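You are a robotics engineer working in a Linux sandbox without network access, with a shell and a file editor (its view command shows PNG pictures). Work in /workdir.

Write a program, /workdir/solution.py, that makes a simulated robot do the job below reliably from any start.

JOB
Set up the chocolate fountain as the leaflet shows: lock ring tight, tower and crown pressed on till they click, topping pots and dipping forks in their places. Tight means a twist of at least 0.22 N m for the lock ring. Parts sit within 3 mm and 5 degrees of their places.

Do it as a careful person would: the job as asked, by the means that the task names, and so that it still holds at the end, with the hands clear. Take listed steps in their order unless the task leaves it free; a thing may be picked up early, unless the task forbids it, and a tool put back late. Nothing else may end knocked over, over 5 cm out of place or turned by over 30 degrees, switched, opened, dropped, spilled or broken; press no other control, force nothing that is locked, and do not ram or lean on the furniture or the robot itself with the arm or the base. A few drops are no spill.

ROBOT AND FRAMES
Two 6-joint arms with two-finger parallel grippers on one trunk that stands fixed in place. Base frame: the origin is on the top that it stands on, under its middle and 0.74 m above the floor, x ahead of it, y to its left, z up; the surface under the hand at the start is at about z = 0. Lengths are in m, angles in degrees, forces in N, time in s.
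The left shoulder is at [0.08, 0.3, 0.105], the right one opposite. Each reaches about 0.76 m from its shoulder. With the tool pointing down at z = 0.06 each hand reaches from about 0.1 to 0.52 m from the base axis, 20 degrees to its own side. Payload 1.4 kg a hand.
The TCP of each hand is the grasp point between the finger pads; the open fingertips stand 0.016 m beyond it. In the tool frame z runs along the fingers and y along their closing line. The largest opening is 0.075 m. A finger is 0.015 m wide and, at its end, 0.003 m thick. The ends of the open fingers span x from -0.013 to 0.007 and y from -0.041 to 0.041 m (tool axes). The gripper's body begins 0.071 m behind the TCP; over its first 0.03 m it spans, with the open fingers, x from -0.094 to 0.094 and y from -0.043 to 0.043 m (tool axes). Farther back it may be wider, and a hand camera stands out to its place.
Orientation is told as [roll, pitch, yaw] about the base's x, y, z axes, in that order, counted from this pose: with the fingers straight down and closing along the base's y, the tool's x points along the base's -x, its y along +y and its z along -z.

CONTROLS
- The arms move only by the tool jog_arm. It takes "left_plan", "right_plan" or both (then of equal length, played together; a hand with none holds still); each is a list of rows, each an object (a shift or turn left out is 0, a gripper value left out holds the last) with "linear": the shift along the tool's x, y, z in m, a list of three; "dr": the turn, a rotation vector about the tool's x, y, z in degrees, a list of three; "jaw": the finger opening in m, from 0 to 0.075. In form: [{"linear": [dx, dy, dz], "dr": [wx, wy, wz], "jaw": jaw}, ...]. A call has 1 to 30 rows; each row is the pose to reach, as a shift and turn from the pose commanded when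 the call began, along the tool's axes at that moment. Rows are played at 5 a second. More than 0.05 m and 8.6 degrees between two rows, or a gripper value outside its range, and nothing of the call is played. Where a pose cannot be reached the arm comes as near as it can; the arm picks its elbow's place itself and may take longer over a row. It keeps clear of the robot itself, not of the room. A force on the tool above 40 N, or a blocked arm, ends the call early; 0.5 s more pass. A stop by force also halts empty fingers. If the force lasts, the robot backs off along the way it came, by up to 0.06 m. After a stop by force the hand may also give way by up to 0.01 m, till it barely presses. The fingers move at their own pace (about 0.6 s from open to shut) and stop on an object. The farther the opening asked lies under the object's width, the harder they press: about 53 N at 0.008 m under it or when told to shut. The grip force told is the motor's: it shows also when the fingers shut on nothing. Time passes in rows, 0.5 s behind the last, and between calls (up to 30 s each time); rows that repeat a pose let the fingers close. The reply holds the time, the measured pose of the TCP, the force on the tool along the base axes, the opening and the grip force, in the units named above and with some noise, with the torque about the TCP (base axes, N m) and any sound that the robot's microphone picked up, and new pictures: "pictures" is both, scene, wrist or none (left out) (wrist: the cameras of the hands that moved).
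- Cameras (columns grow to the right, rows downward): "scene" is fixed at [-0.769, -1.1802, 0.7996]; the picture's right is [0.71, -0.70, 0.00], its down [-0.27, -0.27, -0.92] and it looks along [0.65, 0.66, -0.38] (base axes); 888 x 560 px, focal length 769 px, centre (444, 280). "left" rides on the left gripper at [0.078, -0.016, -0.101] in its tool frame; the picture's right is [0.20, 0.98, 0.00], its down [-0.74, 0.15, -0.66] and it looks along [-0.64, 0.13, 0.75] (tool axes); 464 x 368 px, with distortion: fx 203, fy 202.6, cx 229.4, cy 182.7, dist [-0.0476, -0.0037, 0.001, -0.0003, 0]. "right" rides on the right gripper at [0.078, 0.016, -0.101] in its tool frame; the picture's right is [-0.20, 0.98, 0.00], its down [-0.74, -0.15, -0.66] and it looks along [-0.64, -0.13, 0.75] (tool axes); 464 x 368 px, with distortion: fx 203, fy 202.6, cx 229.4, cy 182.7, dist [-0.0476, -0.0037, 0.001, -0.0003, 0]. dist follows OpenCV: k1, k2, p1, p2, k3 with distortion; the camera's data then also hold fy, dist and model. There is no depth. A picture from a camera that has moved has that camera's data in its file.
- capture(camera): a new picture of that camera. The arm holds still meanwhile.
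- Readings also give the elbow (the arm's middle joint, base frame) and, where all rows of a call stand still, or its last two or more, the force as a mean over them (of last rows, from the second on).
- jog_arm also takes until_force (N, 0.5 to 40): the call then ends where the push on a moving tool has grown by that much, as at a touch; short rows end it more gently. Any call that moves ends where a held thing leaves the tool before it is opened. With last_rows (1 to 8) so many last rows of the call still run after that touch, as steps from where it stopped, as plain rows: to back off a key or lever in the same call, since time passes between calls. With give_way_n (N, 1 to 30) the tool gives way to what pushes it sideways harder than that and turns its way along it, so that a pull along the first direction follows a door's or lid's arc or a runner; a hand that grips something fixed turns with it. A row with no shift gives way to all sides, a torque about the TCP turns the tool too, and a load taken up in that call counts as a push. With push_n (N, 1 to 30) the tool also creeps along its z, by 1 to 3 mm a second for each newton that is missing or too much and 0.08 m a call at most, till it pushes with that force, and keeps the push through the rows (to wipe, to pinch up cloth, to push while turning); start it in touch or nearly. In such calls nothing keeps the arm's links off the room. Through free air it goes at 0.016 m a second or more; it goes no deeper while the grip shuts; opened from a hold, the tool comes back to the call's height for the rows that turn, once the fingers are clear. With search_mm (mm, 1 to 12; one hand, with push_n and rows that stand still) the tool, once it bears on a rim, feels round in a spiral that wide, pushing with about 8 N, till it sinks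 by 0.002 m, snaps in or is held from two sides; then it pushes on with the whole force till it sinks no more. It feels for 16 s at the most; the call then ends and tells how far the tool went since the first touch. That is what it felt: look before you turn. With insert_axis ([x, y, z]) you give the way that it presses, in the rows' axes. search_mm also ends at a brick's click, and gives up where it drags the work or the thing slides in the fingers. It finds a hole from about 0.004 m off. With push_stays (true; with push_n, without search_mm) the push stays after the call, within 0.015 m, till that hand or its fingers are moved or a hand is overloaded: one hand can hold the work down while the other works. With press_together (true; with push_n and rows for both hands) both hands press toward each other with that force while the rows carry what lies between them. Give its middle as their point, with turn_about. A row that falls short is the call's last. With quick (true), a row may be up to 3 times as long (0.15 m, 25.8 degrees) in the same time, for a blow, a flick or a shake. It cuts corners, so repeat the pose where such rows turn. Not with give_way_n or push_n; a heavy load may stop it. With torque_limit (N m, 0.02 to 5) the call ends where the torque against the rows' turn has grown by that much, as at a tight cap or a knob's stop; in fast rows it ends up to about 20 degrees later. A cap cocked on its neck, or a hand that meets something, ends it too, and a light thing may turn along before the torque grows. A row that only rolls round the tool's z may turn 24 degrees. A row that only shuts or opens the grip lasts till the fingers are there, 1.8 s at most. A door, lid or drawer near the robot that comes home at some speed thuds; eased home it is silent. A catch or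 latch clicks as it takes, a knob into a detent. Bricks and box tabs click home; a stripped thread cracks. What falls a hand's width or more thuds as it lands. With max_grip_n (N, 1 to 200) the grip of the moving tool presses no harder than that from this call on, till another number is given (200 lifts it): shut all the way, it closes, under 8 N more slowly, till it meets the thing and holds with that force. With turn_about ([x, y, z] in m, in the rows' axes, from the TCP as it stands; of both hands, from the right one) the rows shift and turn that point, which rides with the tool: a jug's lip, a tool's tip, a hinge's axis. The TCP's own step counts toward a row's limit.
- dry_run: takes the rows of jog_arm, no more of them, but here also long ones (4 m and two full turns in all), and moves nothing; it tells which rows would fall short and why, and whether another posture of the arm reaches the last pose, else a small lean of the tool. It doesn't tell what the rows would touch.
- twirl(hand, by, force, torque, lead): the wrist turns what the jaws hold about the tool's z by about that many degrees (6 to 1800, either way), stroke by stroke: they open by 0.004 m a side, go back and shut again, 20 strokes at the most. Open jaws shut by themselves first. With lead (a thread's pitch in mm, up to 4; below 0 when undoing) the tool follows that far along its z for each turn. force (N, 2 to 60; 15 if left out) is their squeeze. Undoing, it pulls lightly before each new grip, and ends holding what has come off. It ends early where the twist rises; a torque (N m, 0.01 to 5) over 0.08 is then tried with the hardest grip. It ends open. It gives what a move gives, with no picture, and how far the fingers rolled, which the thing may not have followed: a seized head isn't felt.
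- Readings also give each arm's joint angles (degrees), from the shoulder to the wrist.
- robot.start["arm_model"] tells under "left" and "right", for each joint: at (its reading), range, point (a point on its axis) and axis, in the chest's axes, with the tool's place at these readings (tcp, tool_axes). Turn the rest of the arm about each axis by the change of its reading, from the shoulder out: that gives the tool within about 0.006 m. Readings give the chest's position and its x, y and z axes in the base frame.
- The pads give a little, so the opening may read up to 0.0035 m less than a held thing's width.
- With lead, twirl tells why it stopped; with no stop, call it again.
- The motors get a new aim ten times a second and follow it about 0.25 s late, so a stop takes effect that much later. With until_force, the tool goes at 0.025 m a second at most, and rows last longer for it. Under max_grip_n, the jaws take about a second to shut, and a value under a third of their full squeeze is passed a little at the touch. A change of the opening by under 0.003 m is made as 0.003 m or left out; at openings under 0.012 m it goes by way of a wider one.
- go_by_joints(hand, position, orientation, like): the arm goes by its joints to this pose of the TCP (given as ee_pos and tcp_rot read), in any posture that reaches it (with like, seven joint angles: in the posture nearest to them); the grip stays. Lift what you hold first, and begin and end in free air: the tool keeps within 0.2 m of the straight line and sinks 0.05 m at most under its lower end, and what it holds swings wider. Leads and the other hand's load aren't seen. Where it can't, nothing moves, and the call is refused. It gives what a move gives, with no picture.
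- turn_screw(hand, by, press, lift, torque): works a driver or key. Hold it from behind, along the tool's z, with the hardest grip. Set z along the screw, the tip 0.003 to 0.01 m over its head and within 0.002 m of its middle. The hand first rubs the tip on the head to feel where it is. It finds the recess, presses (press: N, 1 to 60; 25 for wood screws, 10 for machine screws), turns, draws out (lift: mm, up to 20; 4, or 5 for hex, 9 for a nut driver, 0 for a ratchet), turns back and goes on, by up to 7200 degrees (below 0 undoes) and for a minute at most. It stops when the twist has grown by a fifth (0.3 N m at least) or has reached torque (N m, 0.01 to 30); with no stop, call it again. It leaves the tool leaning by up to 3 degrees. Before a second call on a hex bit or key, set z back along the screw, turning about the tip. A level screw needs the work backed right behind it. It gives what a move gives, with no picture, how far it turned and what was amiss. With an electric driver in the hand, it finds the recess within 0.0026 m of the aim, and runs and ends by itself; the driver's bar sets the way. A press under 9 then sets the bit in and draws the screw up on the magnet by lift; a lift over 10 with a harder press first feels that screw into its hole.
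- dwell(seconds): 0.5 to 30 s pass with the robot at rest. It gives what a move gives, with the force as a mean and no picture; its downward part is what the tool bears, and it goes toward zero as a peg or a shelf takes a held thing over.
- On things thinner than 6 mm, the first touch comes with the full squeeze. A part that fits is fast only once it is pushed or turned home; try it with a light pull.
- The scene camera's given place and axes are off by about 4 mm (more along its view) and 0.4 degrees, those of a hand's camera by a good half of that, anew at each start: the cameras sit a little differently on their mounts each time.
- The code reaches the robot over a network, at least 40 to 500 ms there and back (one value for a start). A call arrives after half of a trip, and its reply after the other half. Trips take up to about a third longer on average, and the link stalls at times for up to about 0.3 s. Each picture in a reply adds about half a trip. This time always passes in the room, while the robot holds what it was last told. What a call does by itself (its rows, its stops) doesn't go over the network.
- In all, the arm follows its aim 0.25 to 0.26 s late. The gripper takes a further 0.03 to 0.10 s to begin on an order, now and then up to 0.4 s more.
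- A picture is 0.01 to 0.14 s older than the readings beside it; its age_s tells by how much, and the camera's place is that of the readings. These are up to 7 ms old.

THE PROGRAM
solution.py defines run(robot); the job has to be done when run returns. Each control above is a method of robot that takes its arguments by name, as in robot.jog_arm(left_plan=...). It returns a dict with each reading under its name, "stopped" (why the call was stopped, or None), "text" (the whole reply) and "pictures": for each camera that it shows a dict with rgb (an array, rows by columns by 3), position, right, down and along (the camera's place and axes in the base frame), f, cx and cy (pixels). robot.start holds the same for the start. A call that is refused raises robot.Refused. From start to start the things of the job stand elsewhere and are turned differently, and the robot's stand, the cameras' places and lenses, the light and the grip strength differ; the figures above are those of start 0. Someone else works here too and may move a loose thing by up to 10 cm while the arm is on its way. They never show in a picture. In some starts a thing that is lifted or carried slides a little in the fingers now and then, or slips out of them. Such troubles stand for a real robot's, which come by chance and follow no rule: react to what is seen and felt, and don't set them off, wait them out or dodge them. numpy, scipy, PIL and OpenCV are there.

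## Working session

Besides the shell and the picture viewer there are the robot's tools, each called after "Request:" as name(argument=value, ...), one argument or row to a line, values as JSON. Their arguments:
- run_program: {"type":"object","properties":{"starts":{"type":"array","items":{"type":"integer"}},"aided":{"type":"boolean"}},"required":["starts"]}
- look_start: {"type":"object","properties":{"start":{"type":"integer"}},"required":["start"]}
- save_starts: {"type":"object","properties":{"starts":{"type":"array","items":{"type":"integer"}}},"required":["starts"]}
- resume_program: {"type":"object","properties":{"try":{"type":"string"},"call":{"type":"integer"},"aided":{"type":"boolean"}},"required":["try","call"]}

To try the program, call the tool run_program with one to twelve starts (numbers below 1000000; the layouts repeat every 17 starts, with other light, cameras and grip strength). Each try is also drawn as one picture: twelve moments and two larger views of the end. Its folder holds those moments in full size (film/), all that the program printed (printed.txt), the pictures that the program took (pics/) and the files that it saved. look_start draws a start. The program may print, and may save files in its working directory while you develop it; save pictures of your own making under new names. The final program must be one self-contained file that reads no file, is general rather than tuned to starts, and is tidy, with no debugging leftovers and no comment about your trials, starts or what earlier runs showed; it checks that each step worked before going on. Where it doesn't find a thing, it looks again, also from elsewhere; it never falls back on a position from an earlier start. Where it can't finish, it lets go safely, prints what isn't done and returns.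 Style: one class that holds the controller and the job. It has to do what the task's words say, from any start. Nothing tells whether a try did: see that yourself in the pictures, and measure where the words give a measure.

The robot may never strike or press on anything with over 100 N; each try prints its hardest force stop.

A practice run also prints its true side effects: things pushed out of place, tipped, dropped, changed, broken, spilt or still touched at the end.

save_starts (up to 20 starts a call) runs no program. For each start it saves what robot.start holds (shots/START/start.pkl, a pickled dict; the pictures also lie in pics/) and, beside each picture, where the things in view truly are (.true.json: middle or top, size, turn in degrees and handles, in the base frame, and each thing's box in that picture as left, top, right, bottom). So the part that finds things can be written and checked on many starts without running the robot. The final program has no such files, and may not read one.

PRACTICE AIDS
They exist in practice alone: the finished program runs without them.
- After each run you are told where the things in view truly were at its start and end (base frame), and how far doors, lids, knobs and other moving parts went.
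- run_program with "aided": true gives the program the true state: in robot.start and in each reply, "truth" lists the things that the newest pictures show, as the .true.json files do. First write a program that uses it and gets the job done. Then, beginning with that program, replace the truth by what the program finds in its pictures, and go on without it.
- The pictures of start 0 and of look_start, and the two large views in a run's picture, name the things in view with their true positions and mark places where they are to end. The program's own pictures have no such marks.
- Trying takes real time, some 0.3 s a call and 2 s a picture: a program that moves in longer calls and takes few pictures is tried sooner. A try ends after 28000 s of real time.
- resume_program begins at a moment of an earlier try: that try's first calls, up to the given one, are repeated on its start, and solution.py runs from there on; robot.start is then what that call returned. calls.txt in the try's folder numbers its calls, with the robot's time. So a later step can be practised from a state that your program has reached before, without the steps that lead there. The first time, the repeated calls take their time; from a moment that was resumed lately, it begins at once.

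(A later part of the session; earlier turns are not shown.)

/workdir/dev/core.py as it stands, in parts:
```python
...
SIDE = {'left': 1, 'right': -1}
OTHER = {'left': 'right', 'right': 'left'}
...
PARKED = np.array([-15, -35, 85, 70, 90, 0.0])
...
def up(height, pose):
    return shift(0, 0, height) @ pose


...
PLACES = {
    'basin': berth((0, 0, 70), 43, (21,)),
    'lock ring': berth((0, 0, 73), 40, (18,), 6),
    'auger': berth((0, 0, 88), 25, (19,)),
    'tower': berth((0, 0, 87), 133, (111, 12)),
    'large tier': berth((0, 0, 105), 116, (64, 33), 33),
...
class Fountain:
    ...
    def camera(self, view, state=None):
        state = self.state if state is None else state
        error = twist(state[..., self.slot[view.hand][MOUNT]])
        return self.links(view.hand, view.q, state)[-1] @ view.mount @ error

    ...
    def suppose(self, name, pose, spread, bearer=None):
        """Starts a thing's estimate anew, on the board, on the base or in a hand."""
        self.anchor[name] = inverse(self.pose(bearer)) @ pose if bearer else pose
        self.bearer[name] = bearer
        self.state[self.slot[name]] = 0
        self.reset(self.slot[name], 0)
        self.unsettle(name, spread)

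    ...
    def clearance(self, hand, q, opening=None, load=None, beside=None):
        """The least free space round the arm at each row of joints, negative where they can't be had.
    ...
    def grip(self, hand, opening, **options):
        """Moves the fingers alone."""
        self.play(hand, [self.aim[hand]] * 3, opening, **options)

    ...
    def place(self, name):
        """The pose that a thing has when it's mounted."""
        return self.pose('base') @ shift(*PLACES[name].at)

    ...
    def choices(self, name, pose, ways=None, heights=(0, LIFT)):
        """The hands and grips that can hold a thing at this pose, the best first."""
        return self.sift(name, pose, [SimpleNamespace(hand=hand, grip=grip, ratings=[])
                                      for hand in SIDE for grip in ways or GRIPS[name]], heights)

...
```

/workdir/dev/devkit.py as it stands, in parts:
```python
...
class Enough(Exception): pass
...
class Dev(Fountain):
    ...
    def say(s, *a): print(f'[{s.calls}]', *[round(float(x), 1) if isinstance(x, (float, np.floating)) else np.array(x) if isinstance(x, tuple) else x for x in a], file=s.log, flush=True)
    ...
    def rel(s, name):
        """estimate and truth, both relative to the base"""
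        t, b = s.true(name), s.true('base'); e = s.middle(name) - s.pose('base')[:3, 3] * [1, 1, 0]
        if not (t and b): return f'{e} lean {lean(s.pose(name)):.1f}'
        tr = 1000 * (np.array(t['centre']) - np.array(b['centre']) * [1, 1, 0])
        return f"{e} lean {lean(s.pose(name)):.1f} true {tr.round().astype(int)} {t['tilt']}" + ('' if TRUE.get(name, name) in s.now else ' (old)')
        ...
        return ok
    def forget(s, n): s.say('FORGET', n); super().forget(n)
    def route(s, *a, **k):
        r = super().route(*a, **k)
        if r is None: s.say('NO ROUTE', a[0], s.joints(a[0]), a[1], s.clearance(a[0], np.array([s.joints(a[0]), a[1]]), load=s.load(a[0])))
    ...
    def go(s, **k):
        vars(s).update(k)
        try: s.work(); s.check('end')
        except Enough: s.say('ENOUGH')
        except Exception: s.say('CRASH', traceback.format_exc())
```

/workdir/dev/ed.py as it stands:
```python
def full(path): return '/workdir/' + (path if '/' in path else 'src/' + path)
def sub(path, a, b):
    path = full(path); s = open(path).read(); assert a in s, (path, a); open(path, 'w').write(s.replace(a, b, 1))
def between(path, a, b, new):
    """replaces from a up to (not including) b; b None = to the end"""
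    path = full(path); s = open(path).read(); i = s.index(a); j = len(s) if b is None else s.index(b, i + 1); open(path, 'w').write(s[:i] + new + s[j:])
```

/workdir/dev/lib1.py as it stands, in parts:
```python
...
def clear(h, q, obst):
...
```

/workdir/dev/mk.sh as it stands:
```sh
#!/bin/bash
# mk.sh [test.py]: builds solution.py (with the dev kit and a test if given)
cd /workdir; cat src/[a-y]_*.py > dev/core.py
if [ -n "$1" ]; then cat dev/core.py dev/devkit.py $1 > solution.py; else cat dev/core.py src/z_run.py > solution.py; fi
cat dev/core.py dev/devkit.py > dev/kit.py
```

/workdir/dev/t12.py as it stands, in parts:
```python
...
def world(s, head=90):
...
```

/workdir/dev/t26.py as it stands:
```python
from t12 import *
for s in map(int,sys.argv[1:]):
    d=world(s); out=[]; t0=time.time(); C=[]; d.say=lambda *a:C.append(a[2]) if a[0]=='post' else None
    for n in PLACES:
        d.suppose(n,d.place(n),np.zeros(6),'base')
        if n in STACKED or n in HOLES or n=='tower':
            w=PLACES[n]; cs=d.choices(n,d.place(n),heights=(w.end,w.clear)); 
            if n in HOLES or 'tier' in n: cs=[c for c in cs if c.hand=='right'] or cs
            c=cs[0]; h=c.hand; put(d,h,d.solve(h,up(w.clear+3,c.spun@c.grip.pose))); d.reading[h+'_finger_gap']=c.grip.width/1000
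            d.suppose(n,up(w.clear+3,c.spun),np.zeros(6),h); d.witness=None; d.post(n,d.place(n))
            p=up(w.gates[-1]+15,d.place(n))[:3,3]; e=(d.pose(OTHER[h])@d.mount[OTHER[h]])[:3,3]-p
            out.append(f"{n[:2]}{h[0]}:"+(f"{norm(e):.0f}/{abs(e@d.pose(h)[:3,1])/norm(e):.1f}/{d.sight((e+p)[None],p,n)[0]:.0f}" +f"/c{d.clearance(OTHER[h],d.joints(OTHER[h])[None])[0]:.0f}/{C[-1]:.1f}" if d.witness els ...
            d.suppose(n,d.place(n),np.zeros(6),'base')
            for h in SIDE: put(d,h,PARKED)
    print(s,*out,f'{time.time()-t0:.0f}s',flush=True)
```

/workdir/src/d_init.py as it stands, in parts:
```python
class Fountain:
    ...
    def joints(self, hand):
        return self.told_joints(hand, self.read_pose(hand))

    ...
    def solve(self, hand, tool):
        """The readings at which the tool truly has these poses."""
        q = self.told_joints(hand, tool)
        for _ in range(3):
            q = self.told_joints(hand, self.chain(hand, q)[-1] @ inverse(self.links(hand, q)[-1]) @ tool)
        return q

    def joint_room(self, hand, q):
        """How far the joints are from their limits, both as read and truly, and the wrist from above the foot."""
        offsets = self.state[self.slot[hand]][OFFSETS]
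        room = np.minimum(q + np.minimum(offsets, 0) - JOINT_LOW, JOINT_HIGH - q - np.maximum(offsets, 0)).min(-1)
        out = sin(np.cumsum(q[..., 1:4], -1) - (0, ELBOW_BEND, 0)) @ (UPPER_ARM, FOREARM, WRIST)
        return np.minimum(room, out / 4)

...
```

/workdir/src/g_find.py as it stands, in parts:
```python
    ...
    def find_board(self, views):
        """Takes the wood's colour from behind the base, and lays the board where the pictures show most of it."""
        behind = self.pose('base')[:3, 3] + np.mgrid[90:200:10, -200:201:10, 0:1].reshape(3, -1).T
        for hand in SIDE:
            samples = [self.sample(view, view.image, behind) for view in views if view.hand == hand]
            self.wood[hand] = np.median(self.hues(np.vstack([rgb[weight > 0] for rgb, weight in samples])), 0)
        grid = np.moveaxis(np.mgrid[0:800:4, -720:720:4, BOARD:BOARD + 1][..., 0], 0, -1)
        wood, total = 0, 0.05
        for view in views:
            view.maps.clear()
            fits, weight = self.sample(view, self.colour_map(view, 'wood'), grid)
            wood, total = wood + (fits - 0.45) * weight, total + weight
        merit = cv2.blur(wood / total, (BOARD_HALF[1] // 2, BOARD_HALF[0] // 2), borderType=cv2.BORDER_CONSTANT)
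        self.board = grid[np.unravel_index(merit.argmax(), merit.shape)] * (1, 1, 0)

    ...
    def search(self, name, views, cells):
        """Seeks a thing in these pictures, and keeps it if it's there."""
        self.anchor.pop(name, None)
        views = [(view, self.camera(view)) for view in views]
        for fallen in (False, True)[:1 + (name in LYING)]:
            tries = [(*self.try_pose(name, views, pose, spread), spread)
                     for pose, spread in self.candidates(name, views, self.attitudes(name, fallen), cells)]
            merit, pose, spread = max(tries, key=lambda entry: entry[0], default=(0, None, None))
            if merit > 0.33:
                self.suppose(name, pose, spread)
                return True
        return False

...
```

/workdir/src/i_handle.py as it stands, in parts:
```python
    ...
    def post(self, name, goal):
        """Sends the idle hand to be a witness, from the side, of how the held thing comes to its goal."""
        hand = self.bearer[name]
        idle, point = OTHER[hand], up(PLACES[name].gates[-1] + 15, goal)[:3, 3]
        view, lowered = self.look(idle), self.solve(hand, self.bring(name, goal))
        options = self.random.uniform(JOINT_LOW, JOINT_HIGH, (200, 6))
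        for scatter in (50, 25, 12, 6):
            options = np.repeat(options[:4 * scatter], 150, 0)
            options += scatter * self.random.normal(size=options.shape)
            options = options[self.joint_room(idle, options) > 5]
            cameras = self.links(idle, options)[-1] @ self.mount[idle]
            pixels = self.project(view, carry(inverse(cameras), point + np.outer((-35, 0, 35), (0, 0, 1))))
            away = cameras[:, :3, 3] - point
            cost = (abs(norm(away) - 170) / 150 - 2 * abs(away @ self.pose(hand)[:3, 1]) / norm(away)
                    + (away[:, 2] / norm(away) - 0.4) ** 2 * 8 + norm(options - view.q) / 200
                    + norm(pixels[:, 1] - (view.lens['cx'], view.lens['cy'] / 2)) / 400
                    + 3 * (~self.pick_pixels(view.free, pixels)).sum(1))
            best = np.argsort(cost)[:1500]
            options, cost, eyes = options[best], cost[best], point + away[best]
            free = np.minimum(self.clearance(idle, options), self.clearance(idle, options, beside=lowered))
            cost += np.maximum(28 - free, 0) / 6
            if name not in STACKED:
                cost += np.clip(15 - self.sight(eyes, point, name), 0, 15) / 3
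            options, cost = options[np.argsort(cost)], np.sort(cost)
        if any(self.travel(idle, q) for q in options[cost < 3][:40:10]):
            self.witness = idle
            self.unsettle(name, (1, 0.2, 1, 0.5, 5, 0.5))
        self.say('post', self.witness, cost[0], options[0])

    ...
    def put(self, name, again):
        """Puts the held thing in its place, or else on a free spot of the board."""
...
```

```bash
cd /workdir; python3 - <<'EOF'
import sys; sys.path.insert(0, '/workdir/dev')
from ed import *
sub('i_handle.py', """            free = np.minimum(self.clearance(idle, options), self.clearance(idle, options, beside=lowered))
            cost += np.maximum(28 - free, 0) / 6
""", """            free = np.minimum(self.clearance(idle, options), self.clearance(idle, options, beside=lowered))
            cost += np.maximum(28 - free, 0) / 4 + (self.clearance(idle, (options + view.q) / 2) < 0)
""")
EOF
dev/mk.sh; cd dev; cat > t29.py <<'EOF'
from t12 import *
d=world(13); d.say=print
for n in PLACES:
    d.suppose(n,d.place(n),np.zeros(6),'base')
    if n=='crown':
      for k in range(4):
        w=PLACES[n]; c=d.choices(n,d.place(n),heights=(w.end,w.clear))[0]; h=c.hand; put(d,h,d.solve(h,up(w.clear+3,c.spun@c.grip.pose))); d.reading[h+'_finger_gap']=c.grip.width/1000
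        d.suppose(n,up(w.clear+3,c.spun),np.zeros(6),h); d.witness=None; d.post(n,d.place(n)); o=OTHER[h]
        print(d.joints(o), d.clearance(o,d.joints(o)[None]), d.joint_room(o,d.joints(o)))
        d.suppose(n,d.place(n),np.zeros(6),'base')
        for h in SIDE: put(d,h,PARKED)
EOF
python3 t29.py;  time python3 t26.py 3 16 2>&1 | sed 's/  */ /g'
```

```text
post right -0.8562092581827492 [ 31.9 -44.3 123.2  37.8  67.9  58.9]
[ 31.9 -44.3 123.2  37.8  67.9  58.9] [33.] 27.71224659360882
post right -0.8541275524315963 [ 36.5 -33.6 110.3  55.   77.1  54.9]
[ 36.5 -33.6 110.3  55.   77.1  54.9] [29.3] 33.03169991375239
post right -0.8573008267709383 [ 31.2 -46.2 128.8  32.2  68.4  63.7]
[ 31.2 -46.2 128.8  32.2  68.4  63.7] [33.] 27.9876991002449
post right -0.8587546760063146 [ 35.1 -38.3 119.   47.8  75.8  58.4]
[ 35.1 -38.3 119.   47.8  75.8  58.4] [33.] 31.568097568525992
3 tor:195/0.9/16/c28/-0.9 lar:212/0.9/12/c33/-0.9 mer:194/0.9/12/c33/-1.0 smr:205/0.9/23/c33/-1.0 crr:248/0.9/38/c33/-1.0 yer:253/0.6/40/c33/0.0 ter:246/0.9/37/c33/-0.6 rer:211/0.8/34/c33/-0.4 20s
16 tor:202/0.9/17/c30/-0.8 lar:185/0.9/8/c33/-0.9 mer:245/0.9/18/c32/-0.9 smr:183/0.9/21/c33/-0.9 crr:189/0.8/32/c28/-0.9 yer:234/0.8/30/c29/0.1 ter:266/0.8/39/c33/-0.1 rer:239/0.8/36/c30/-0.4 22s
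real	0m43.204s
user	0m43.716s
sys	0m1.785s
```

```bash
cd /workdir; free -m; nproc; cat /sys/fs/cgroup/memory.max /sys/fs/cgroup/memory.peak 2>/dev/null; cat /sys/fs/cgroup/cpu.stat 2>/dev/null | head -3; uptime; df -h /workdir | tail -1; du -sh runs; grep -h "CK prepare" runs/031*/dev.txt; cat dev/lay.py
```

```text
               total        used        free      shared  buff/cache   available
Mem:            3984         354        3500          13         355        3630
Swap:              0           0           0
2
 19:41:03 up  6:50,  0 users,  load average: 0.80, 0.73, 0.44
/dev/vda        252G  4.5G   77G   6% /
3.0G	runs
[87] CK prepare True t=173 wall 467 cpu 101 rss 336
[85] CK prepare True t=205 wall 497 cpu 98 rss 315
[81] CK prepare True t=163 wall 471 cpu 117 rss 331
[82] CK prepare True t=158 wall 425 cpu 97 rss 318
[88] CK prepare True t=214 wall 506 cpu 106 rss 333
[83] CK prepare True t=168 wall 456 cpu 103 rss 324
import json,glob,numpy as np
def lay(s):
    T={}
    for f in glob.glob(f'/workdir/shots/{s}/pics/*.true.json'):
        for t in json.load(open(f))['things']: T[t['name']]=t
    return T
if __name__=='__main__':
  names=set()
  for s in range(17):
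    T=lay(s); names|=set(T)
    def g(k,y=False):
        t=[v for n,v in T.items() if k in n]
        if not t: return '-'
        t=t[0]; return ','.join(str(round(1000*c)) for c in t['centre'][:2])+(f"/{t['yaw']:.0f}" if y else '')+(f"t{t['tilt']}" if t.get('tilt') else '')
    print(s,*[f'{k[:5]}:{g(k,y)}' for k,y in (('base',1),('auger',0),('holder',1),('board',1),('leaf',1),('shirt',0),('napkin',0),('white',0),('pink top',0),('large',0))])
  print(names)
```

```bash
cd /workdir; python3 - <<'EOF'
import sys; sys.path.insert(0, '/workdir/dev')
from ed import *
sub('g_find.py', """        views = [(view, self.camera(view)) for view in views]
        for fallen""", """        for view in views:
            view.maps.clear()
        views = [(view, self.camera(view)) for view in views]
        for fallen""")
sub('dev/devkit.py', "    def forget(s, n): s.say('FORGET', n); super().forget(n)", """    def forget(s, n):
        s.say('FORGET', n, s.rel(n)); super().forget(n); s.lost = getattr(s, 'lost', []) + [n]
        if s.lost.count(n) > 4: raise Enough()""")
EOF
cat > dev/x7.py <<'EOF'
def run(robot):
    Dev(robot).go(limit=950, helped=False)
EOF
dev/mk.sh dev/x7.py; rm -rf dev/src_bak3; cp -r src dev/src_bak3
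```

```text
(no output)
```

Request:
run_program(
  starts=[54,55,56,57,58,59,61,62,63,64,65,67],
  aided=true,
)

```text
start 54: the program ran to its end; ended at 1165 s after 614 calls; force stops 0; side effects: none; picture: runs/033_start54/film.png
truly, at the start (base frame, m): fountain base middle [0.235, 0.065, 0.06], turned 88.0 degrees; fountain basin middle [0.24, 0.342, 0.023], turned 86.0 degrees; auger middle [0.41, -0.105, 0.07], turned -90.0 degrees; large tier middle [0.295, -0.225, 0.023], turned -90.0 degrees; medium tier middle [0.34, -0.346, 0.022], turned -90.0 degrees; small tier middle [0.405, -0.267, 0.021], turned -90.0 degrees; pink topping pot middle [0.524, 0.323, 0.022], turned -146.0 degrees; white topping pot middle [0.43, 0.433, 0.024], turned 31.0 degrees; red dipping fork middle [0.482, -0.372, 0.066], turned -90.0 degrees; teal dipping fork middle [0.482, -0.288, 0.066], turned -90.0 degrees; yellow dipping fork middle [0.482, -0.33, 0.066], turned -90.0 degrees; lock ring middle [0.445, 0.097, 0.019], turned 105.0 degrees; fountain tower middle [0.465, 0.026, 0.029], turned 73.0 degrees; fountain crown middle [0.433, 0.211, 0.019], turned 170.0 degrees; fork holder middle [0.482, -0.33, 0.023], turned 0.0 degrees; pink t-shirt middle [0.316, -0.529, 0.032], its own corners (two of the hem, then the upper outer ends) [[0.32, -0.608, 0.001], [0.312, -0.536, 0.001], [0.414, -0.48, 0.001], [0.239, -0.584, 0.001]], the middle of its top edge [0.338, -0.445, 0.005], 20% lying open
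truly, at the end (base frame, m): fountain base middle [0.235, 0.065, 0.06], turned 88.0 degrees; fountain basin middle [0.236, 0.066, 0.093], turned 8.0 degrees; large tier middle [0.235, 0.065, 0.128], turned -78.0 degrees; medium tier middle [0.235, 0.065, 0.159], turned 53.0 degrees; small tier middle [0.235, 0.065, 0.19], turned -32.0 degrees; pink topping pot middle [0.264, -0.059, 0.034], turned 158.0 degrees; red dipping fork middle [0.283, 0.19, 0.074], turned 63.0 degrees; teal dipping fork middle [0.24, 0.189, 0.074], turned -77.0 degrees; lock ring middle [0.235, 0.065, 0.092], turned 80.0 degrees; fountain tower middle [0.235, 0.065, 0.155], turned -172.0 degrees; fountain crown middle [0.235, 0.065, 0.218], turned 145.0 degrees; pink t-shirt middle [0.316, -0.529, 0.032], its own corners (two of the hem, then the upper outer ends) [[0.32, -0.608, 0.001], [0.312, -0.536, 0.001], [0.414, -0.48, 0.001], [0.239, -0.584, 0.001]], the middle of its top edge [0.338, -0.445, 0.005], 20% lying open; fork holder middle [0.481, -0.33, 0.023], turned -1.0 degrees; red checked napkin middle [0.343, 0.563, 0.02], its own corners [[0.238, 0.586, 0.001], [0.293, 0.512, 0.001], [0.304, 0.483, 0.001], [0.455, 0.633, 0.001]], 26% lying open
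The fountain is set up.

start 55: the program ran to its end; ended at 391 s after 253 calls; force stops 0; side effects: none; picture: runs/033_start55/film.png
truly, at the start (base frame, m): fountain base middle [0.275, 0.03, 0.06], turned -90.0 degrees; fountain basin middle [0.27, 0.328, 0.023], turned -154.0 degrees; auger middle [0.41, -0.105, 0.07], turned -90.0 degrees; large tier middle [0.295, -0.225, 0.023], turned -90.0 degrees; medium tier middle [0.34, -0.346, 0.022], turned -90.0 degrees; small tier middle [0.405, -0.267, 0.021], turned -90.0 degrees; pink topping pot middle [0.528, 0.287, 0.021], turned -90.0 degrees; white topping pot middle [0.423, 0.376, 0.024], turned -4.0 degrees; red dipping fork middle [0.482, -0.372, 0.066], turned -90.0 degrees; teal dipping fork middle [0.482, -0.288, 0.066], turned -90.0 degrees; yellow dipping fork middle [0.482, -0.33, 0.066], turned -90.0 degrees; lock ring middle [0.387, 0.038, 0.019], turned 168.0 degrees; fountain tower middle [0.477, -0.156, 0.029], turned -30.0 degrees; fountain crown middle [0.48, 0.14, 0.019], turned 85.0 degrees; fork holder middle [0.482, -0.33, 0.023], turned 0.0 degrees; pink t-shirt middle [0.316, -0.529, 0.032], its own corners (two of the hem, then the upper outer ends) [[0.32, -0.608, 0.001], [0.312, -0.536, 0.001], [0.414, -0.48, 0.001], [0.239, -0.584, 0.001]], the middle of its top edge [0.338, -0.445, 0.005], 20% lying open
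truly, at the end (base frame, m): fountain base middle [0.275, 0.03, 0.06], turned -90.0 degrees; fountain basin middle [0.274, 0.03, 0.093], turned 127.0 degrees; auger middle [0.41, -0.105, 0.07], turned -90.0 degrees; large tier middle [0.295, -0.225, 0.023], turned -90.0 degrees; medium tier middle [0.34, -0.346, 0.022], turned -90.0 degrees; small tier middle [0.405, -0.267, 0.021], turned -90.0 degrees; pink topping pot middle [0.528, 0.287, 0.021], turned -90.0 degrees; white topping pot middle [0.423, 0.376, 0.024], turned -4.0 degrees; red dipping fork middle [0.482, -0.372, 0.066], turned -90.0 degrees; teal dipping fork middle [0.482, -0.288, 0.066], turned -90.0 degrees; yellow dipping fork middle [0.482, -0.33, 0.066], turned -90.0 degrees; lock ring middle [0.391, 0.089, 0.019], turned 169.0 degrees; fountain tower middle [0.452, -0.219, 0.029], turned 106.0 degrees; fountain crown middle [0.48, 0.14, 0.019], turned 85.0 degrees; pink t-shirt middle [0.316, -0.529, 0.032], its own corners (two of the hem, then the upper outer ends) [[0.32, -0.608, 0.001], [0.312, -0.536, 0.001], [0.414, -0.48, 0.001], [0.239, -0.584, 0.001]], the middle of its top edge [0.338, -0.445, 0.005], 20% lying open; red checked napkin middle [0.343, 0.563, 0.02], its own corners [[0.238, 0.586, 0.001], [0.293, 0.512, 0.001], [0.304, 0.483, 0.001], [0.455, 0.633, 0.001]], 26% lying open
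Not done: lock ring, auger, tower, large tier, medium tier, small tier, crown, white pot, pink pot, yellow fork, teal fork, red fork

start 56: the program ran to its end; ended at 1344 s after 586 calls; force stops 0; side effects: none; picture: runs/033_start56/film.png
truly, at the start (base frame, m): fountain base middle [0.253, 0.044, 0.06], turned -90.0 degrees; fountain basin middle [0.225, 0.35, 0.023], turned -170.0 degrees; auger middle [0.41, -0.105, 0.07], turned -90.0 degrees; large tier middle [0.295, -0.225, 0.023], turned -90.0 degrees; medium tier middle [0.34, -0.346, 0.022], turned -90.0 degrees; small tier middle [0.405, -0.267, 0.021], turned -90.0 degrees; pink topping pot middle [0.552, 0.346, 0.016], turned -85.0 degrees; white topping pot middle [0.433, 0.38, 0.024], turned -136.0 degrees; red dipping fork middle [0.482, -0.372, 0.066], turned -90.0 degrees; teal dipping fork middle [0.482, -0.288, 0.066], turned -90.0 degrees; yellow dipping fork middle [0.482, -0.33, 0.066], turned -90.0 degrees; lock ring middle [0.494, 0.078, 0.019], turned 1.0 degrees; fountain tower middle [0.426, -0.045, 0.029], turned -64.0 degrees; fountain crown middle [0.421, 0.056, 0.019], turned 50.0 degrees; fork holder middle [0.482, -0.33, 0.023], turned 0.0 degrees; pink t-shirt middle [0.316, -0.529, 0.032], its own corners (two of the hem, then the upper outer ends) [[0.32, -0.608, 0.001], [0.312, -0.536, 0.001], [0.414, -0.48, 0.001], [0.239, -0.584, 0.001]], the middle of its top edge [0.338, -0.445, 0.005], 20% lying open
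truly, at the end (base frame, m): fountain base middle [0.253, 0.044, 0.06], turned -90.0 degrees; fountain basin middle [0.253, 0.044, 0.093], turned 94.0 degrees; large tier middle [0.253, 0.044, 0.128], turned -43.0 degrees; medium tier middle [0.253, 0.043, 0.159], turned 65.0 degrees; small tier middle [0.253, 0.044, 0.19], turned -37.0 degrees; pink topping pot middle [0.219, 0.166, 0.034], turned -169.0 degrees; white topping pot middle [0.288, 0.167, 0.034], turned -60.0 degrees; red dipping fork middle [0.213, -0.082, 0.074], turned -22.0 degrees; teal dipping fork middle [0.255, -0.082, 0.074], turned -45.0 degrees; yellow dipping fork middle [0.292, -0.08, 0.074], turned -40.0 degrees; lock ring middle [0.253, 0.044, 0.092], turned 11.0 degrees; fountain tower middle [0.253, 0.044, 0.155], turned -155.0 degrees; fountain crown middle [0.253, 0.044, 0.218], turned 47.0 degrees; pink t-shirt middle [0.316, -0.529, 0.032], its own corners (two of the hem, then the upper outer ends) [[0.32, -0.608, 0.001], [0.312, -0.536, 0.001], [0.414, -0.48, 0.001], [0.239, -0.584, 0.001]], the middle of its top edge [0.338, -0.445, 0.005], 20% lying open; fork holder middle [0.481, -0.329, 0.023], turned -1.0 degrees; red checked napkin middle [0.343, 0.563, 0.02], its own corners [[0.238, 0.586, 0.001], [0.293, 0.512, 0.001], [0.304, 0.483, 0.001], [0.455, 0.633, 0.001]], 26% lying open
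The fountain is set up.

start 57: the program ran to its end; ended at 963 s after 468 calls; force stops 0; side effects: cf cup pink is still touched; picture: runs/033_start57/film.png
truly, at the start (base frame, m): fountain base middle [0.225, 0.08, 0.06], turned -90.0 degrees; fountain basin middle [0.255, 0.365, 0.023], turned -90.0 degrees; auger middle [0.36, -0.055, 0.07], turned -90.0 degrees; large tier middle [0.245, -0.175, 0.023], turned -90.0 degrees; medium tier middle [0.29, -0.296, 0.022], turned -90.0 degrees; small tier middle [0.355, -0.217, 0.021], turned -90.0 degrees; pink topping pot middle [0.481, 0.417, 0.021], turned 78.0 degrees; white topping pot middle [0.392, 0.471, 0.024], turned -147.0 degrees; red dipping fork middle [0.432, -0.322, 0.066], turned -90.0 degrees; teal dipping fork middle [0.432, -0.238, 0.066], turned -90.0 degrees; yellow dipping fork middle [0.432, -0.28, 0.066], turned -90.0 degrees; lock ring middle [0.346, 0.1, 0.019], turned 44.0 degrees; fountain tower middle [0.437, -0.093, 0.029], turned -87.0 degrees; fountain crown middle [0.429, 0.123, 0.019], turned -15.0 degrees; fork holder middle [0.432, -0.28, 0.023], turned 0.0 degrees; pink t-shirt middle [0.266, -0.479, 0.032], its own corners (two of the hem, then the upper outer ends) [[0.27, -0.558, 0.001], [0.262, -0.486, 0.001], [0.364, -0.43, 0.001], [0.189, -0.534, 0.001]], the middle of its top edge [0.288, -0.395, 0.005], 20% lying open
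truly, at the end (base frame, m): fountain base middle [0.225, 0.08, 0.06], turned -90.0 degrees; fountain basin middle [0.224, 0.079, 0.093], turned 169.0 degrees; large tier middle [0.226, 0.079, 0.128], turned -73.0 degrees; medium tier middle [0.225, 0.08, 0.159], turned 60.0 degrees; small tier middle [0.225, 0.08, 0.19], turned -40.0 degrees; pink topping pot middle [0.259, 0.35, 0.333], turned 86.0 degrees; white topping pot middle [0.26, 0.202, 0.034], turned -87.0 degrees; red dipping fork middle [0.432, -0.322, 0.066], turned -90.0 degrees; teal dipping fork middle [0.432, -0.238, 0.066], turned -90.0 degrees; yellow dipping fork middle [0.432, -0.28, 0.066], turned -90.0 degrees; lock ring middle [0.225, 0.08, 0.092], turned -15.0 degrees; fountain tower middle [0.225, 0.08, 0.155], turned -26.0 degrees; fountain crown middle [0.225, 0.08, 0.218], turned -39.0 degrees; pink t-shirt middle [0.266, -0.479, 0.032], its own corners (two of the hem, then the upper outer ends) [[0.27, -0.558, 0.001], [0.262, -0.486, 0.001], [0.364, -0.43, 0.001], [0.189, -0.534, 0.001]], the middle of its top edge [0.288, -0.395, 0.005], 20% lying open; fork holder middle [0.432, -0.28, 0.023], turned 0.0 degrees; red checked napkin middle [0.293, 0.613, 0.02], its own corners [[0.188, 0.636, 0.001], [0.243, 0.562, 0.001], [0.254, 0.533, 0.001], [0.405, 0.683, 0.001]], 26% lying open
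Not done: pink pot, yellow fork, teal fork, red fork

start 58: the program ran to its end; ended at 1291 s after 640 calls; force stops 0; side effects: none; picture: runs/033_start58/film.png
truly, at the start (base frame, m): fountain base middle [0.212, 0.044, 0.06], turned -61.0 degrees; fountain basin middle [0.288, 0.352, 0.023], turned -19.0 degrees; auger middle [0.406, -0.098, 0.07], turned -90.0 degrees; large tier middle [0.292, -0.219, 0.023], turned -90.0 degrees; medium tier middle [0.338, -0.34, 0.022], turned -90.0 degrees; small tier middle [0.403, -0.26, 0.021], turned -90.0 degrees; pink topping pot middle [0.501, 0.318, 0.024], turned 13.0 degrees; white topping pot middle [0.5, 0.434, 0.024], turned 44.0 degrees; red dipping fork middle [0.481, -0.364, 0.066], turned -90.0 degrees; teal dipping fork middle [0.48, -0.28, 0.066], turned -90.0 degrees; yellow dipping fork middle [0.48, -0.322, 0.066], turned -90.0 degrees; lock ring middle [0.446, 0.089, 0.019], turned 12.0 degrees; fountain tower middle [0.442, -0.157, 0.029], turned 158.0 degrees; fountain crown middle [0.429, 0.002, 0.019], turned 140.0 degrees; fork holder middle [0.48, -0.322, 0.023], turned 0.0 degrees; pink t-shirt middle [0.316, -0.529, 0.032], its own corners (two of the hem, then the upper outer ends) [[0.32, -0.608, 0.001], [0.312, -0.536, 0.001], [0.414, -0.48, 0.001], [0.239, -0.584, 0.001]], the middle of its top edge [0.338, -0.445, 0.005], 20% lying open
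truly, at the end (base frame, m): fountain base middle [0.212, 0.045, 0.06], turned -61.0 degrees; fountain basin middle [0.212, 0.044, 0.093], turned -107.0 degrees; large tier middle [0.212, 0.045, 0.128], turned -46.0 degrees; medium tier middle [0.213, 0.045, 0.159], turned 63.0 degrees; small tier middle [0.212, 0.044, 0.19], turned -33.0 degrees; pink topping pot middle [0.124, 0.136, 0.034], turned 112.0 degrees; white topping pot middle [0.183, 0.168, 0.034], turned 178.0 degrees; red dipping fork middle [0.237, -0.083, 0.074], turned -56.0 degrees; teal dipping fork middle [0.271, -0.065, 0.074], turned -51.0 degrees; yellow dipping fork middle [0.306, -0.046, 0.074], turned -37.0 degrees; lock ring middle [0.212, 0.045, 0.092], turned -27.0 degrees; fountain tower middle [0.212, 0.045, 0.155], turned 78.0 degrees; fountain crown middle [0.212, 0.045, 0.218], turned 136.0 degrees; pink t-shirt middle [0.316, -0.529, 0.032], its own corners (two of the hem, then the upper outer ends) [[0.32, -0.608, 0.001], [0.312, -0.536, 0.001], [0.414, -0.48, 0.001], [0.239, -0.584, 0.001]], the middle of its top edge [0.338, -0.445, 0.005], 20% lying open; fork holder middle [0.48, -0.322, 0.023], turned 0.0 degrees; red checked napkin middle [0.343, 0.563, 0.02], its own corners [[0.238, 0.586, 0.001], [0.293, 0.512, 0.001], [0.304, 0.483, 0.001], [0.455, 0.633, 0.001]], 26% lying open
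The fountain is set up.

start 59: the program ran to its end; ended at 1154 s after 582 calls; force stops 0; side effects: none; picture: runs/033_start59/film.png
truly, at the start (base frame, m): fountain base middle [0.275, 0.03, 0.06], turned -90.0 degrees; fountain basin middle [0.276, 0.362, 0.023], turned 172.0 degrees; auger middle [0.41, -0.105, 0.07], turned -90.0 degrees; large tier middle [0.295, -0.225, 0.023], turned -90.0 degrees; medium tier middle [0.34, -0.346, 0.022], turned -90.0 degrees; small tier middle [0.405, -0.267, 0.021], turned -90.0 degrees; pink topping pot middle [0.455, 0.335, 0.024], turned -117.0 degrees; white topping pot middle [0.497, 0.442, 0.024], turned 8.0 degrees; red dipping fork middle [0.482, -0.372, 0.066], turned -90.0 degrees; teal dipping fork middle [0.482, -0.288, 0.066], turned -90.0 degrees; yellow dipping fork middle [0.482, -0.33, 0.066], turned -90.0 degrees; lock ring middle [0.409, 0.112, 0.019], turned -139.0 degrees; fountain tower middle [0.44, -0.185, 0.068], turned -90.0 degrees; fountain crown middle [0.407, 0.001, 0.019], turned 1.0 degrees; fork holder middle [0.482, -0.33, 0.023], turned 0.0 degrees; pink t-shirt middle [0.316, -0.529, 0.032], its own corners (two of the hem, then the upper outer ends) [[0.32, -0.608, 0.001], [0.312, -0.536, 0.001], [0.414, -0.48, 0.001], [0.239, -0.584, 0.001]], the middle of its top edge [0.338, -0.445, 0.005], 20% lying open
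truly, at the end (base frame, m): fountain base middle [0.275, 0.03, 0.06], turned -90.0 degrees; fountain basin middle [0.274, 0.03, 0.093], turned 91.0 degrees; large tier middle [0.275, 0.03, 0.128], turned -51.0 degrees; medium tier middle [0.275, 0.03, 0.159], turned 59.0 degrees; small tier middle [0.275, 0.03, 0.19], turned -36.0 degrees; pink topping pot middle [0.242, 0.152, 0.034], turned 164.0 degrees; white topping pot middle [0.31, 0.152, 0.034], turned 123.0 degrees; red dipping fork middle [0.233, -0.095, 0.074], turned -55.0 degrees; teal dipping fork middle [0.274, -0.092, 0.073], turned -70.0 degrees; yellow dipping fork middle [0.313, -0.097, 0.074], turned -51.0 degrees; lock ring middle [0.275, 0.03, 0.092], turned -169.0 degrees; fountain tower middle [0.275, 0.03, 0.155], turned -46.0 degrees; fountain crown middle [0.275, 0.03, 0.218], turned 12.0 degrees; pink t-shirt middle [0.316, -0.529, 0.032], its own corners (two of the hem, then the upper outer ends) [[0.32, -0.608, 0.001], [0.312, -0.536, 0.001], [0.414, -0.48, 0.001], [0.239, -0.584, 0.001]], the middle of its top edge [0.338, -0.445, 0.005], 20% lying open; fork holder middle [0.482, -0.33, 0.023], turned 0.0 degrees; red checked napkin middle [0.343, 0.563, 0.02], its own corners [[0.238, 0.586, 0.001], [0.293, 0.512, 0.001], [0.304, 0.483, 0.001], [0.455, 0.633, 0.001]], 26% lying open
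The fountain is set up.

start 61: the program ran to its end; ended at 1109 s after 586 calls; force stops 0; side effects: none; picture: runs/033_start61/film.png
truly, at the start (base frame, m): fountain base middle [0.291, 0.019, 0.06], turned -10.0 degrees; fountain basin middle [0.247, 0.353, 0.023], turned -42.0 degrees; auger middle [0.41, -0.105, 0.07], turned -90.0 degrees; large tier middle [0.266, -0.169, 0.023], turned -153.0 degrees; medium tier middle [0.34, -0.346, 0.022], turned -90.0 degrees; small tier middle [0.405, -0.267, 0.021], turned -90.0 degrees; pink topping pot middle [0.5, 0.338, 0.024], turned 21.0 degrees; white topping pot middle [0.465, 0.431, 0.024], turned -50.0 degrees; teal dipping fork middle [0.482, -0.288, 0.066], turned -90.0 degrees; yellow dipping fork middle [0.482, -0.33, 0.066], turned -90.0 degrees; lock ring middle [0.322, 0.169, 0.019], turned 71.0 degrees; fountain tower middle [0.414, -0.175, 0.029], turned 169.0 degrees; fountain crown middle [0.418, 0.227, 0.019], turned -5.0 degrees; fork holder middle [0.482, -0.33, 0.023], turned 0.0 degrees; pink t-shirt middle [0.316, -0.529, 0.032], its own corners (two of the hem, then the upper outer ends) [[0.32, -0.608, 0.001], [0.312, -0.536, 0.001], [0.414, -0.48, 0.001], [0.239, -0.584, 0.001]], the middle of its top edge [0.338, -0.445, 0.005], 20% lying open; red checked napkin middle [0.343, 0.563, 0.02], its own corners [[0.238, 0.586, 0.001], [0.293, 0.512, 0.001], [0.304, 0.483, 0.001], [0.455, 0.633, 0.001]], 26% lying open
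truly, at the end (base frame, m): fountain base middle [0.291, 0.019, 0.06], turned -10.0 degrees; fountain basin middle [0.291, 0.018, 0.093], turned -122.0 degrees; auger middle [0.29, 0.019, 0.158], turned -65.0 degrees; large tier middle [0.292, 0.02, 0.128], turned -131.0 degrees; medium tier middle [0.292, 0.019, 0.159], turned 55.0 degrees; small tier middle [0.29, 0.019, 0.19], turned -39.0 degrees; pink topping pot middle [0.165, 0.006, 0.034], turned -176.0 degrees; white topping pot middle [0.177, 0.075, 0.034], turned -149.0 degrees; red dipping fork middle [0.409, -0.04, 0.074], turned -4.0 degrees; teal dipping fork middle [0.415, -0.005, 0.074], turned -51.0 degrees; yellow dipping fork middle [0.42, 0.037, 0.074], turned -35.0 degrees; fountain tower middle [0.291, 0.019, 0.155], turned -36.0 degrees; fountain crown middle [0.291, 0.019, 0.218], turned -43.0 degrees; pink t-shirt middle [0.316, -0.529, 0.032], its own corners (two of the hem, then the upper outer ends) [[0.32, -0.608, 0.001], [0.312, -0.536, 0.001], [0.414, -0.48, 0.001], [0.239, -0.584, 0.001]], the middle of its top edge [0.338, -0.445, 0.005], 20% lying open; fork holder middle [0.483, -0.329, 0.023], turned 2.0 degrees; red checked napkin middle [0.343, 0.563, 0.02], its own corners [[0.238, 0.586, 0.001], [0.293, 0.512, 0.001], [0.304, 0.483, 0.001], [0.455, 0.633, 0.001]], 26% lying open
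The fountain is set up.

start 62: the program ran to its end; ended at 1088 s after 587 calls; force stops 0; side effects: none; picture: runs/033_start62/film.png
truly, at the start (base frame, m): fountain base middle [0.216, 0.036, 0.06], turned -104.0 degrees; fountain basin middle [0.302, 0.356, 0.023], turned -27.0 degrees; auger middle [0.41, -0.105, 0.07], turned -90.0 degrees; large tier middle [0.295, -0.225, 0.023], turned -90.0 degrees; medium tier middle [0.34, -0.346, 0.022], turned -90.0 degrees; small tier middle [0.405, -0.267, 0.021], turned -90.0 degrees; pink topping pot middle [0.508, 0.307, 0.024], turned 37.0 degrees; white topping pot middle [0.525, 0.422, 0.022], turned -64.0 degrees; red dipping fork middle [0.482, -0.372, 0.066], turned -90.0 degrees; teal dipping fork middle [0.482, -0.288, 0.066], turned -90.0 degrees; yellow dipping fork middle [0.482, -0.33, 0.066], turned -90.0 degrees; lock ring middle [0.393, 0.109, 0.019], turned -123.0 degrees; fountain tower middle [0.485, -0.126, 0.029], turned 140.0 degrees; fountain crown middle [0.409, -0.006, 0.019], turned -120.0 degrees; fork holder middle [0.482, -0.33, 0.023], turned 0.0 degrees; pink t-shirt middle [0.316, -0.529, 0.032], its own corners (two of the hem, then the upper outer ends) [[0.32, -0.608, 0.001], [0.312, -0.536, 0.001], [0.414, -0.48, 0.001], [0.239, -0.584, 0.001]], the middle of its top edge [0.338, -0.445, 0.005], 20% lying open
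truly, at the end (base frame, m): fountain base middle [0.216, 0.036, 0.06], turned -104.0 degrees; fountain basin middle [0.215, 0.036, 0.093], turned -107.0 degrees; large tier middle [0.215, 0.036, 0.128], turned -83.0 degrees; medium tier middle [0.216, 0.036, 0.159], turned 63.0 degrees; small tier middle [0.216, 0.036, 0.19], turned -33.0 degrees; pink topping pot middle [0.212, 0.163, 0.034], turned -41.0 degrees; white topping pot middle [0.278, 0.147, 0.034], turned 169.0 degrees; red dipping fork middle [0.482, -0.372, 0.066], turned -90.0 degrees; teal dipping fork middle [0.482, -0.288, 0.066], turned -90.0 degrees; yellow dipping fork middle [0.482, -0.33, 0.066], turned -90.0 degrees; lock ring middle [0.216, 0.036, 0.092], turned -165.0 degrees; fountain crown middle [0.216, 0.036, 0.218], turned -98.0 degrees; pink t-shirt middle [0.316, -0.529, 0.032], its own corners (two of the hem, then the upper outer ends) [[0.32, -0.608, 0.001], [0.312, -0.536, 0.001], [0.414, -0.48, 0.001], [0.239, -0.584, 0.001]], the middle of its top edge [0.338, -0.445, 0.005], 20% lying open; fork holder middle [0.482, -0.33, 0.023], turned 0.0 degrees; red checked napkin middle [0.343, 0.563, 0.02], its own corners [[0.238, 0.586, 0.001], [0.293, 0.512, 0.001], [0.304, 0.483, 0.001], [0.455, 0.633, 0.001]], 26% lying open
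Not done: pink pot, yellow fork, teal fork, red fork

start 63: the program ran to its end; ended at 1327 s after 577 calls; force stops 0; side effects: none; picture: runs/033_start63/film.png
truly, at the start (base frame, m): fountain base middle [0.225, -0.02, 0.06], turned -90.0 degrees; fountain basin middle [0.268, 0.329, 0.023], turned -175.0 degrees; auger middle [0.36, -0.155, 0.07], turned -90.0 degrees; large tier middle [0.245, -0.275, 0.023], turned -90.0 degrees; medium tier middle [0.29, -0.396, 0.022], turned -90.0 degrees; small tier middle [0.355, -0.317, 0.021], turned -90.0 degrees; pink topping pot middle [0.428, 0.246, 0.024], turned 2.0 degrees; white topping pot middle [0.412, 0.367, 0.024], turned -26.0 degrees; red dipping fork middle [0.432, -0.422, 0.066], turned -90.0 degrees; teal dipping fork middle [0.432, -0.338, 0.066], turned -90.0 degrees; yellow dipping fork middle [0.432, -0.38, 0.066], turned -90.0 degrees; lock ring middle [0.396, -0.047, 0.019], turned -69.0 degrees; fountain tower middle [0.37, -0.207, 0.029], turned 152.0 degrees; fountain crown middle [0.361, 0.156, 0.019], turned -155.0 degrees; fork holder middle [0.432, -0.38, 0.023], turned 0.0 degrees; red checked napkin middle [0.293, 0.513, 0.02], its own corners [[0.188, 0.536, 0.001], [0.243, 0.462, 0.001], [0.254, 0.433, 0.001], [0.405, 0.583, 0.001]], 26% lying open
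truly, at the end (base frame, m): fountain base middle [0.225, -0.02, 0.06], turned -90.0 degrees; fountain basin middle [0.224, -0.019, 0.093], turned 108.0 degrees; large tier middle [0.224, -0.02, 0.128], turned -15.0 degrees; medium tier middle [0.225, -0.02, 0.159], turned 55.0 degrees; small tier middle [0.224, -0.02, 0.19], turned -17.0 degrees; pink topping pot middle [0.191, 0.103, 0.034], turned -58.0 degrees; red dipping fork middle [0.184, -0.143, 0.074], turned -46.0 degrees; teal dipping fork middle [0.226, -0.142, 0.073], turned -62.0 degrees; yellow dipping fork middle [0.264, -0.145, 0.074], turned -42.0 degrees; lock ring middle [0.225, -0.02, 0.092], turned -70.0 degrees; fountain tower middle [0.225, -0.02, 0.155], turned 109.0 degrees; fountain crown middle [0.225, -0.02, 0.218], turned 167.0 degrees; fork holder middle [0.432, -0.38, 0.023], turned 0.0 degrees; red checked napkin middle [0.293, 0.513, 0.02], its own corners [[0.188, 0.536, 0.001], [0.243, 0.462, 0.001], [0.254, 0.433, 0.001], [0.405, 0.583, 0.001]], 26% lying open; pink t-shirt middle [0.266, -0.579, 0.032], its own corners (two of the hem, then the upper outer ends) [[0.27, -0.658, 0.001], [0.262, -0.586, 0.001], [0.364, -0.53, 0.001], [0.189, -0.634, 0.001]], the middle of its top edge [0.288, -0.495, 0.005], 20% lying open
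The fountain is set up.

start 64: the program ran to its end; ended at 600 s after 283 calls; force stops 0; side effects: none; picture: runs/033_start64/film.png
truly, at the start (base frame, m): fountain base middle [0.228, 0.031, 0.06], turned 76.0 degrees; fountain basin middle [0.252, 0.339, 0.023], turned 87.0 degrees; auger middle [0.41, -0.105, 0.07], turned -90.0 degrees; large tier middle [0.295, -0.225, 0.023], turned -90.0 degrees; medium tier middle [0.34, -0.346, 0.022], turned -90.0 degrees; small tier middle [0.405, -0.267, 0.021], turned -90.0 degrees; pink topping pot middle [0.463, 0.328, 0.024], turned 5.0 degrees; white topping pot middle [0.454, 0.424, 0.024], turned 138.0 degrees; red dipping fork middle [0.482, -0.372, 0.066], turned -90.0 degrees; teal dipping fork middle [0.482, -0.288, 0.066], turned -90.0 degrees; yellow dipping fork middle [0.482, -0.33, 0.066], turned -90.0 degrees; fountain tower middle [0.475, -0.174, 0.029], turned -65.0 degrees; fountain crown middle [0.472, 0.068, 0.019], turned 44.0 degrees; fork holder middle [0.482, -0.33, 0.023], turned 0.0 degrees; pink t-shirt middle [0.316, -0.529, 0.032], its own corners (two of the hem, then the upper outer ends) [[0.32, -0.608, 0.001], [0.312, -0.536, 0.001], [0.414, -0.48, 0.001], [0.239, -0.584, 0.001]], the middle of its top edge [0.338, -0.445, 0.005], 20% lying open; red checked napkin middle [0.343, 0.563, 0.02], its own corners [[0.238, 0.586, 0.001], [0.293, 0.512, 0.001], [0.304, 0.483, 0.001], [0.455, 0.633, 0.001]], 26% lying open
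truly, at the end (base frame, m): fountain base middle [0.228, 0.031, 0.06], turned 76.0 degrees; fountain basin middle [0.228, 0.03, 0.093], turned 2.0 degrees; auger middle [0.41, -0.105, 0.07], turned -90.0 degrees; large tier middle [0.295, -0.225, 0.023], turned -90.0 degrees; medium tier middle [0.34, -0.346, 0.022], turned -90.0 degrees; small tier middle [0.405, -0.267, 0.021], turned -90.0 degrees; pink topping pot middle [0.463, 0.328, 0.024], turned 5.0 degrees; red dipping fork middle [0.482, -0.372, 0.066], turned -90.0 degrees; teal dipping fork middle [0.482, -0.288, 0.066], turned -90.0 degrees; yellow dipping fork middle [0.482, -0.33, 0.066], turned -90.0 degrees; lock ring middle [0.228, 0.031, 0.095], turned -94.0 degrees; fountain tower middle [0.418, -0.212, 0.028], turned 61.0 degrees; fountain crown middle [0.472, 0.068, 0.019], turned 44.0 degrees; pink t-shirt middle [0.316, -0.529, 0.032], its own corners (two of the hem, then the upper outer ends) [[0.32, -0.608, 0.001], [0.312, -0.536, 0.001], [0.414, -0.48, 0.001], [0.239, -0.584, 0.001]], the middle of its top edge [0.338, -0.445, 0.005], 20% lying open; fork holder middle [0.482, -0.33, 0.023], turned 0.0 degrees; red checked napkin middle [0.343, 0.563, 0.02], its own corners [[0.238, 0.586, 0.001], [0.293, 0.512, 0.001], [0.304, 0.483, 0.001], [0.455, 0.633, 0.001]], 26% lying open
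Not done: lock ring, auger, tower, large tier, medium tier, small tier, crown, white pot, pink pot, yellow fork, teal fork, red fork

start 65: the program ran to its end; ended at 1035 s after 554 calls; force stops 0; side effects: none; picture: runs/033_start65/film.png
truly, at the start (base frame, m): fountain base middle [0.183, 0.043, 0.06], turned -103.0 degrees; fountain basin middle [0.305, 0.349, 0.023], turned 176.0 degrees; auger middle [0.41, -0.105, 0.07], turned -90.0 degrees; large tier middle [0.295, -0.225, 0.023], turned -90.0 degrees; medium tier middle [0.34, -0.346, 0.022], turned -90.0 degrees; small tier middle [0.405, -0.267, 0.021], turned -90.0 degrees; pink topping pot middle [0.552, 0.363, 0.016], turned -13.0 degrees; white topping pot middle [0.523, 0.455, 0.022], turned 57.0 degrees; teal dipping fork middle [0.482, -0.288, 0.066], turned -90.0 degrees; yellow dipping fork middle [0.482, -0.33, 0.066], turned -90.0 degrees; lock ring middle [0.358, 0.194, 0.019], turned 159.0 degrees; fountain tower middle [0.361, -0.039, 0.029], turned -135.0 degrees; fountain crown middle [0.486, 0.23, 0.019], turned -20.0 degrees; fork holder middle [0.482, -0.33, 0.023], turned 0.0 degrees; pink t-shirt middle [0.316, -0.529, 0.032], its own corners (two of the hem, then the upper outer ends) [[0.32, -0.608, 0.001], [0.312, -0.536, 0.001], [0.414, -0.48, 0.001], [0.239, -0.584, 0.001]], the middle of its top edge [0.338, -0.445, 0.005], 20% lying open; red checked napkin middle [0.343, 0.563, 0.02], its own corners [[0.238, 0.586, 0.001], [0.293, 0.512, 0.001], [0.304, 0.483, 0.001], [0.455, 0.633, 0.001]], 26% lying open
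truly, at the end (base frame, m): fountain base middle [0.183, 0.043, 0.06], turned -103.0 degrees; fountain basin middle [0.182, 0.043, 0.093], turned 159.0 degrees; large tier middle [0.184, 0.043, 0.128], turned -40.0 degrees; medium tier middle [0.184, 0.043, 0.159], turned 73.0 degrees; small tier middle [0.184, 0.044, 0.19], turned -32.0 degrees; pink topping pot middle [0.177, 0.17, 0.034], turned -120.0 degrees; white topping pot middle [0.243, 0.155, 0.034], turned -51.0 degrees; red dipping fork middle [0.116, -0.067, 0.073], turned -28.0 degrees; teal dipping fork middle [0.155, -0.076, 0.073], turned -18.0 degrees; yellow dipping fork middle [0.197, -0.085, 0.073], turned -35.0 degrees; lock ring middle [0.183, 0.043, 0.092], turned 101.0 degrees; fountain tower middle [0.183, 0.043, 0.155], turned 147.0 degrees; fountain crown middle [0.183, 0.043, 0.218], turned -71.0 degrees; pink t-shirt middle [0.316, -0.529, 0.032], its own corners (two of the hem, then the upper outer ends) [[0.32, -0.608, 0.001], [0.312, -0.536, 0.001], [0.414, -0.48, 0.001], [0.239, -0.584, 0.001]], the middle of its top edge [0.338, -0.445, 0.005], 20% lying open; red checked napkin middle [0.343, 0.563, 0.02], its own corners [[0.238, 0.586, 0.001], [0.293, 0.512, 0.001], [0.304, 0.483, 0.001], [0.455, 0.633, 0.001]], 26% lying open; fork holder middle [0.482, -0.33, 0.023], turned 0.0 degrees
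The fountain is set up.

start 67: the program ran to its end; ended at 1184 s after 589 calls; force stops 0; side effects: none; picture: runs/033_start67/film.png
truly, at the start (base frame, m): fountain base middle [0.215, 0.036, 0.06], turned 110.0 degrees; fountain basin middle [0.305, 0.315, 0.023], turned -90.0 degrees; auger middle [0.41, -0.105, 0.07], turned -90.0 degrees; large tier middle [0.295, -0.225, 0.023], turned -90.0 degrees; medium tier middle [0.34, -0.346, 0.022], turned -90.0 degrees; small tier middle [0.405, -0.267, 0.021], turned -90.0 degrees; pink topping pot middle [0.529, 0.354, 0.021], turned 52.0 degrees; white topping pot middle [0.347, 0.438, 0.024], turned 169.0 degrees; red dipping fork middle [0.482, -0.372, 0.066], turned -90.0 degrees; teal dipping fork middle [0.482, -0.288, 0.066], turned -90.0 degrees; yellow dipping fork middle [0.482, -0.33, 0.066], turned -90.0 degrees; lock ring middle [0.465, 0.051, 0.019], turned 97.0 degrees; fountain tower middle [0.412, -0.182, 0.029], turned -156.0 degrees; fountain crown middle [0.471, 0.18, 0.019], turned -156.0 degrees; fork holder middle [0.482, -0.33, 0.023], turned 0.0 degrees; pink t-shirt middle [0.316, -0.529, 0.032], its own corners (two of the hem, then the upper outer ends) [[0.32, -0.608, 0.001], [0.312, -0.536, 0.001], [0.414, -0.48, 0.001], [0.239, -0.584, 0.001]], the middle of its top edge [0.338, -0.445, 0.005], 20% lying open
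truly, at the end (base frame, m): fountain base middle [0.215, 0.036, 0.06], turned 110.0 degrees; fountain basin middle [0.214, 0.037, 0.093], turned -179.0 degrees; large tier middle [0.216, 0.036, 0.128], turned -41.0 degrees; medium tier middle [0.215, 0.036, 0.159], turned 43.0 degrees; small tier middle [0.215, 0.036, 0.19], turned -30.0 degrees; white topping pot middle [0.226, -0.091, 0.034], turned 99.0 degrees; red dipping fork middle [0.208, 0.169, 0.074], turned -21.0 degrees; teal dipping fork middle [0.172, 0.152, 0.074], turned -41.0 degrees; yellow dipping fork middle [0.134, 0.139, 0.074], turned -2.0 degrees; fountain tower middle [0.215, 0.036, 0.155], turned -56.0 degrees; fountain crown middle [0.215, 0.036, 0.218], turned 165.0 degrees; pink t-shirt middle [0.316, -0.529, 0.032], its own corners (two of the hem, then the upper outer ends) [[0.32, -0.608, 0.001], [0.312, -0.536, 0.001], [0.414, -0.48, 0.001], [0.239, -0.584, 0.001]], the middle of its top edge [0.338, -0.445, 0.005], 20% lying open; fork holder middle [0.482, -0.33, 0.023], turned 0.0 degrees; red checked napkin middle [0.343, 0.563, 0.02], its own corners [[0.238, 0.586, 0.001], [0.293, 0.512, 0.001], [0.304, 0.483, 0.001], [0.455, 0.633, 0.001]], 26% lying open
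The fountain is set up.
```

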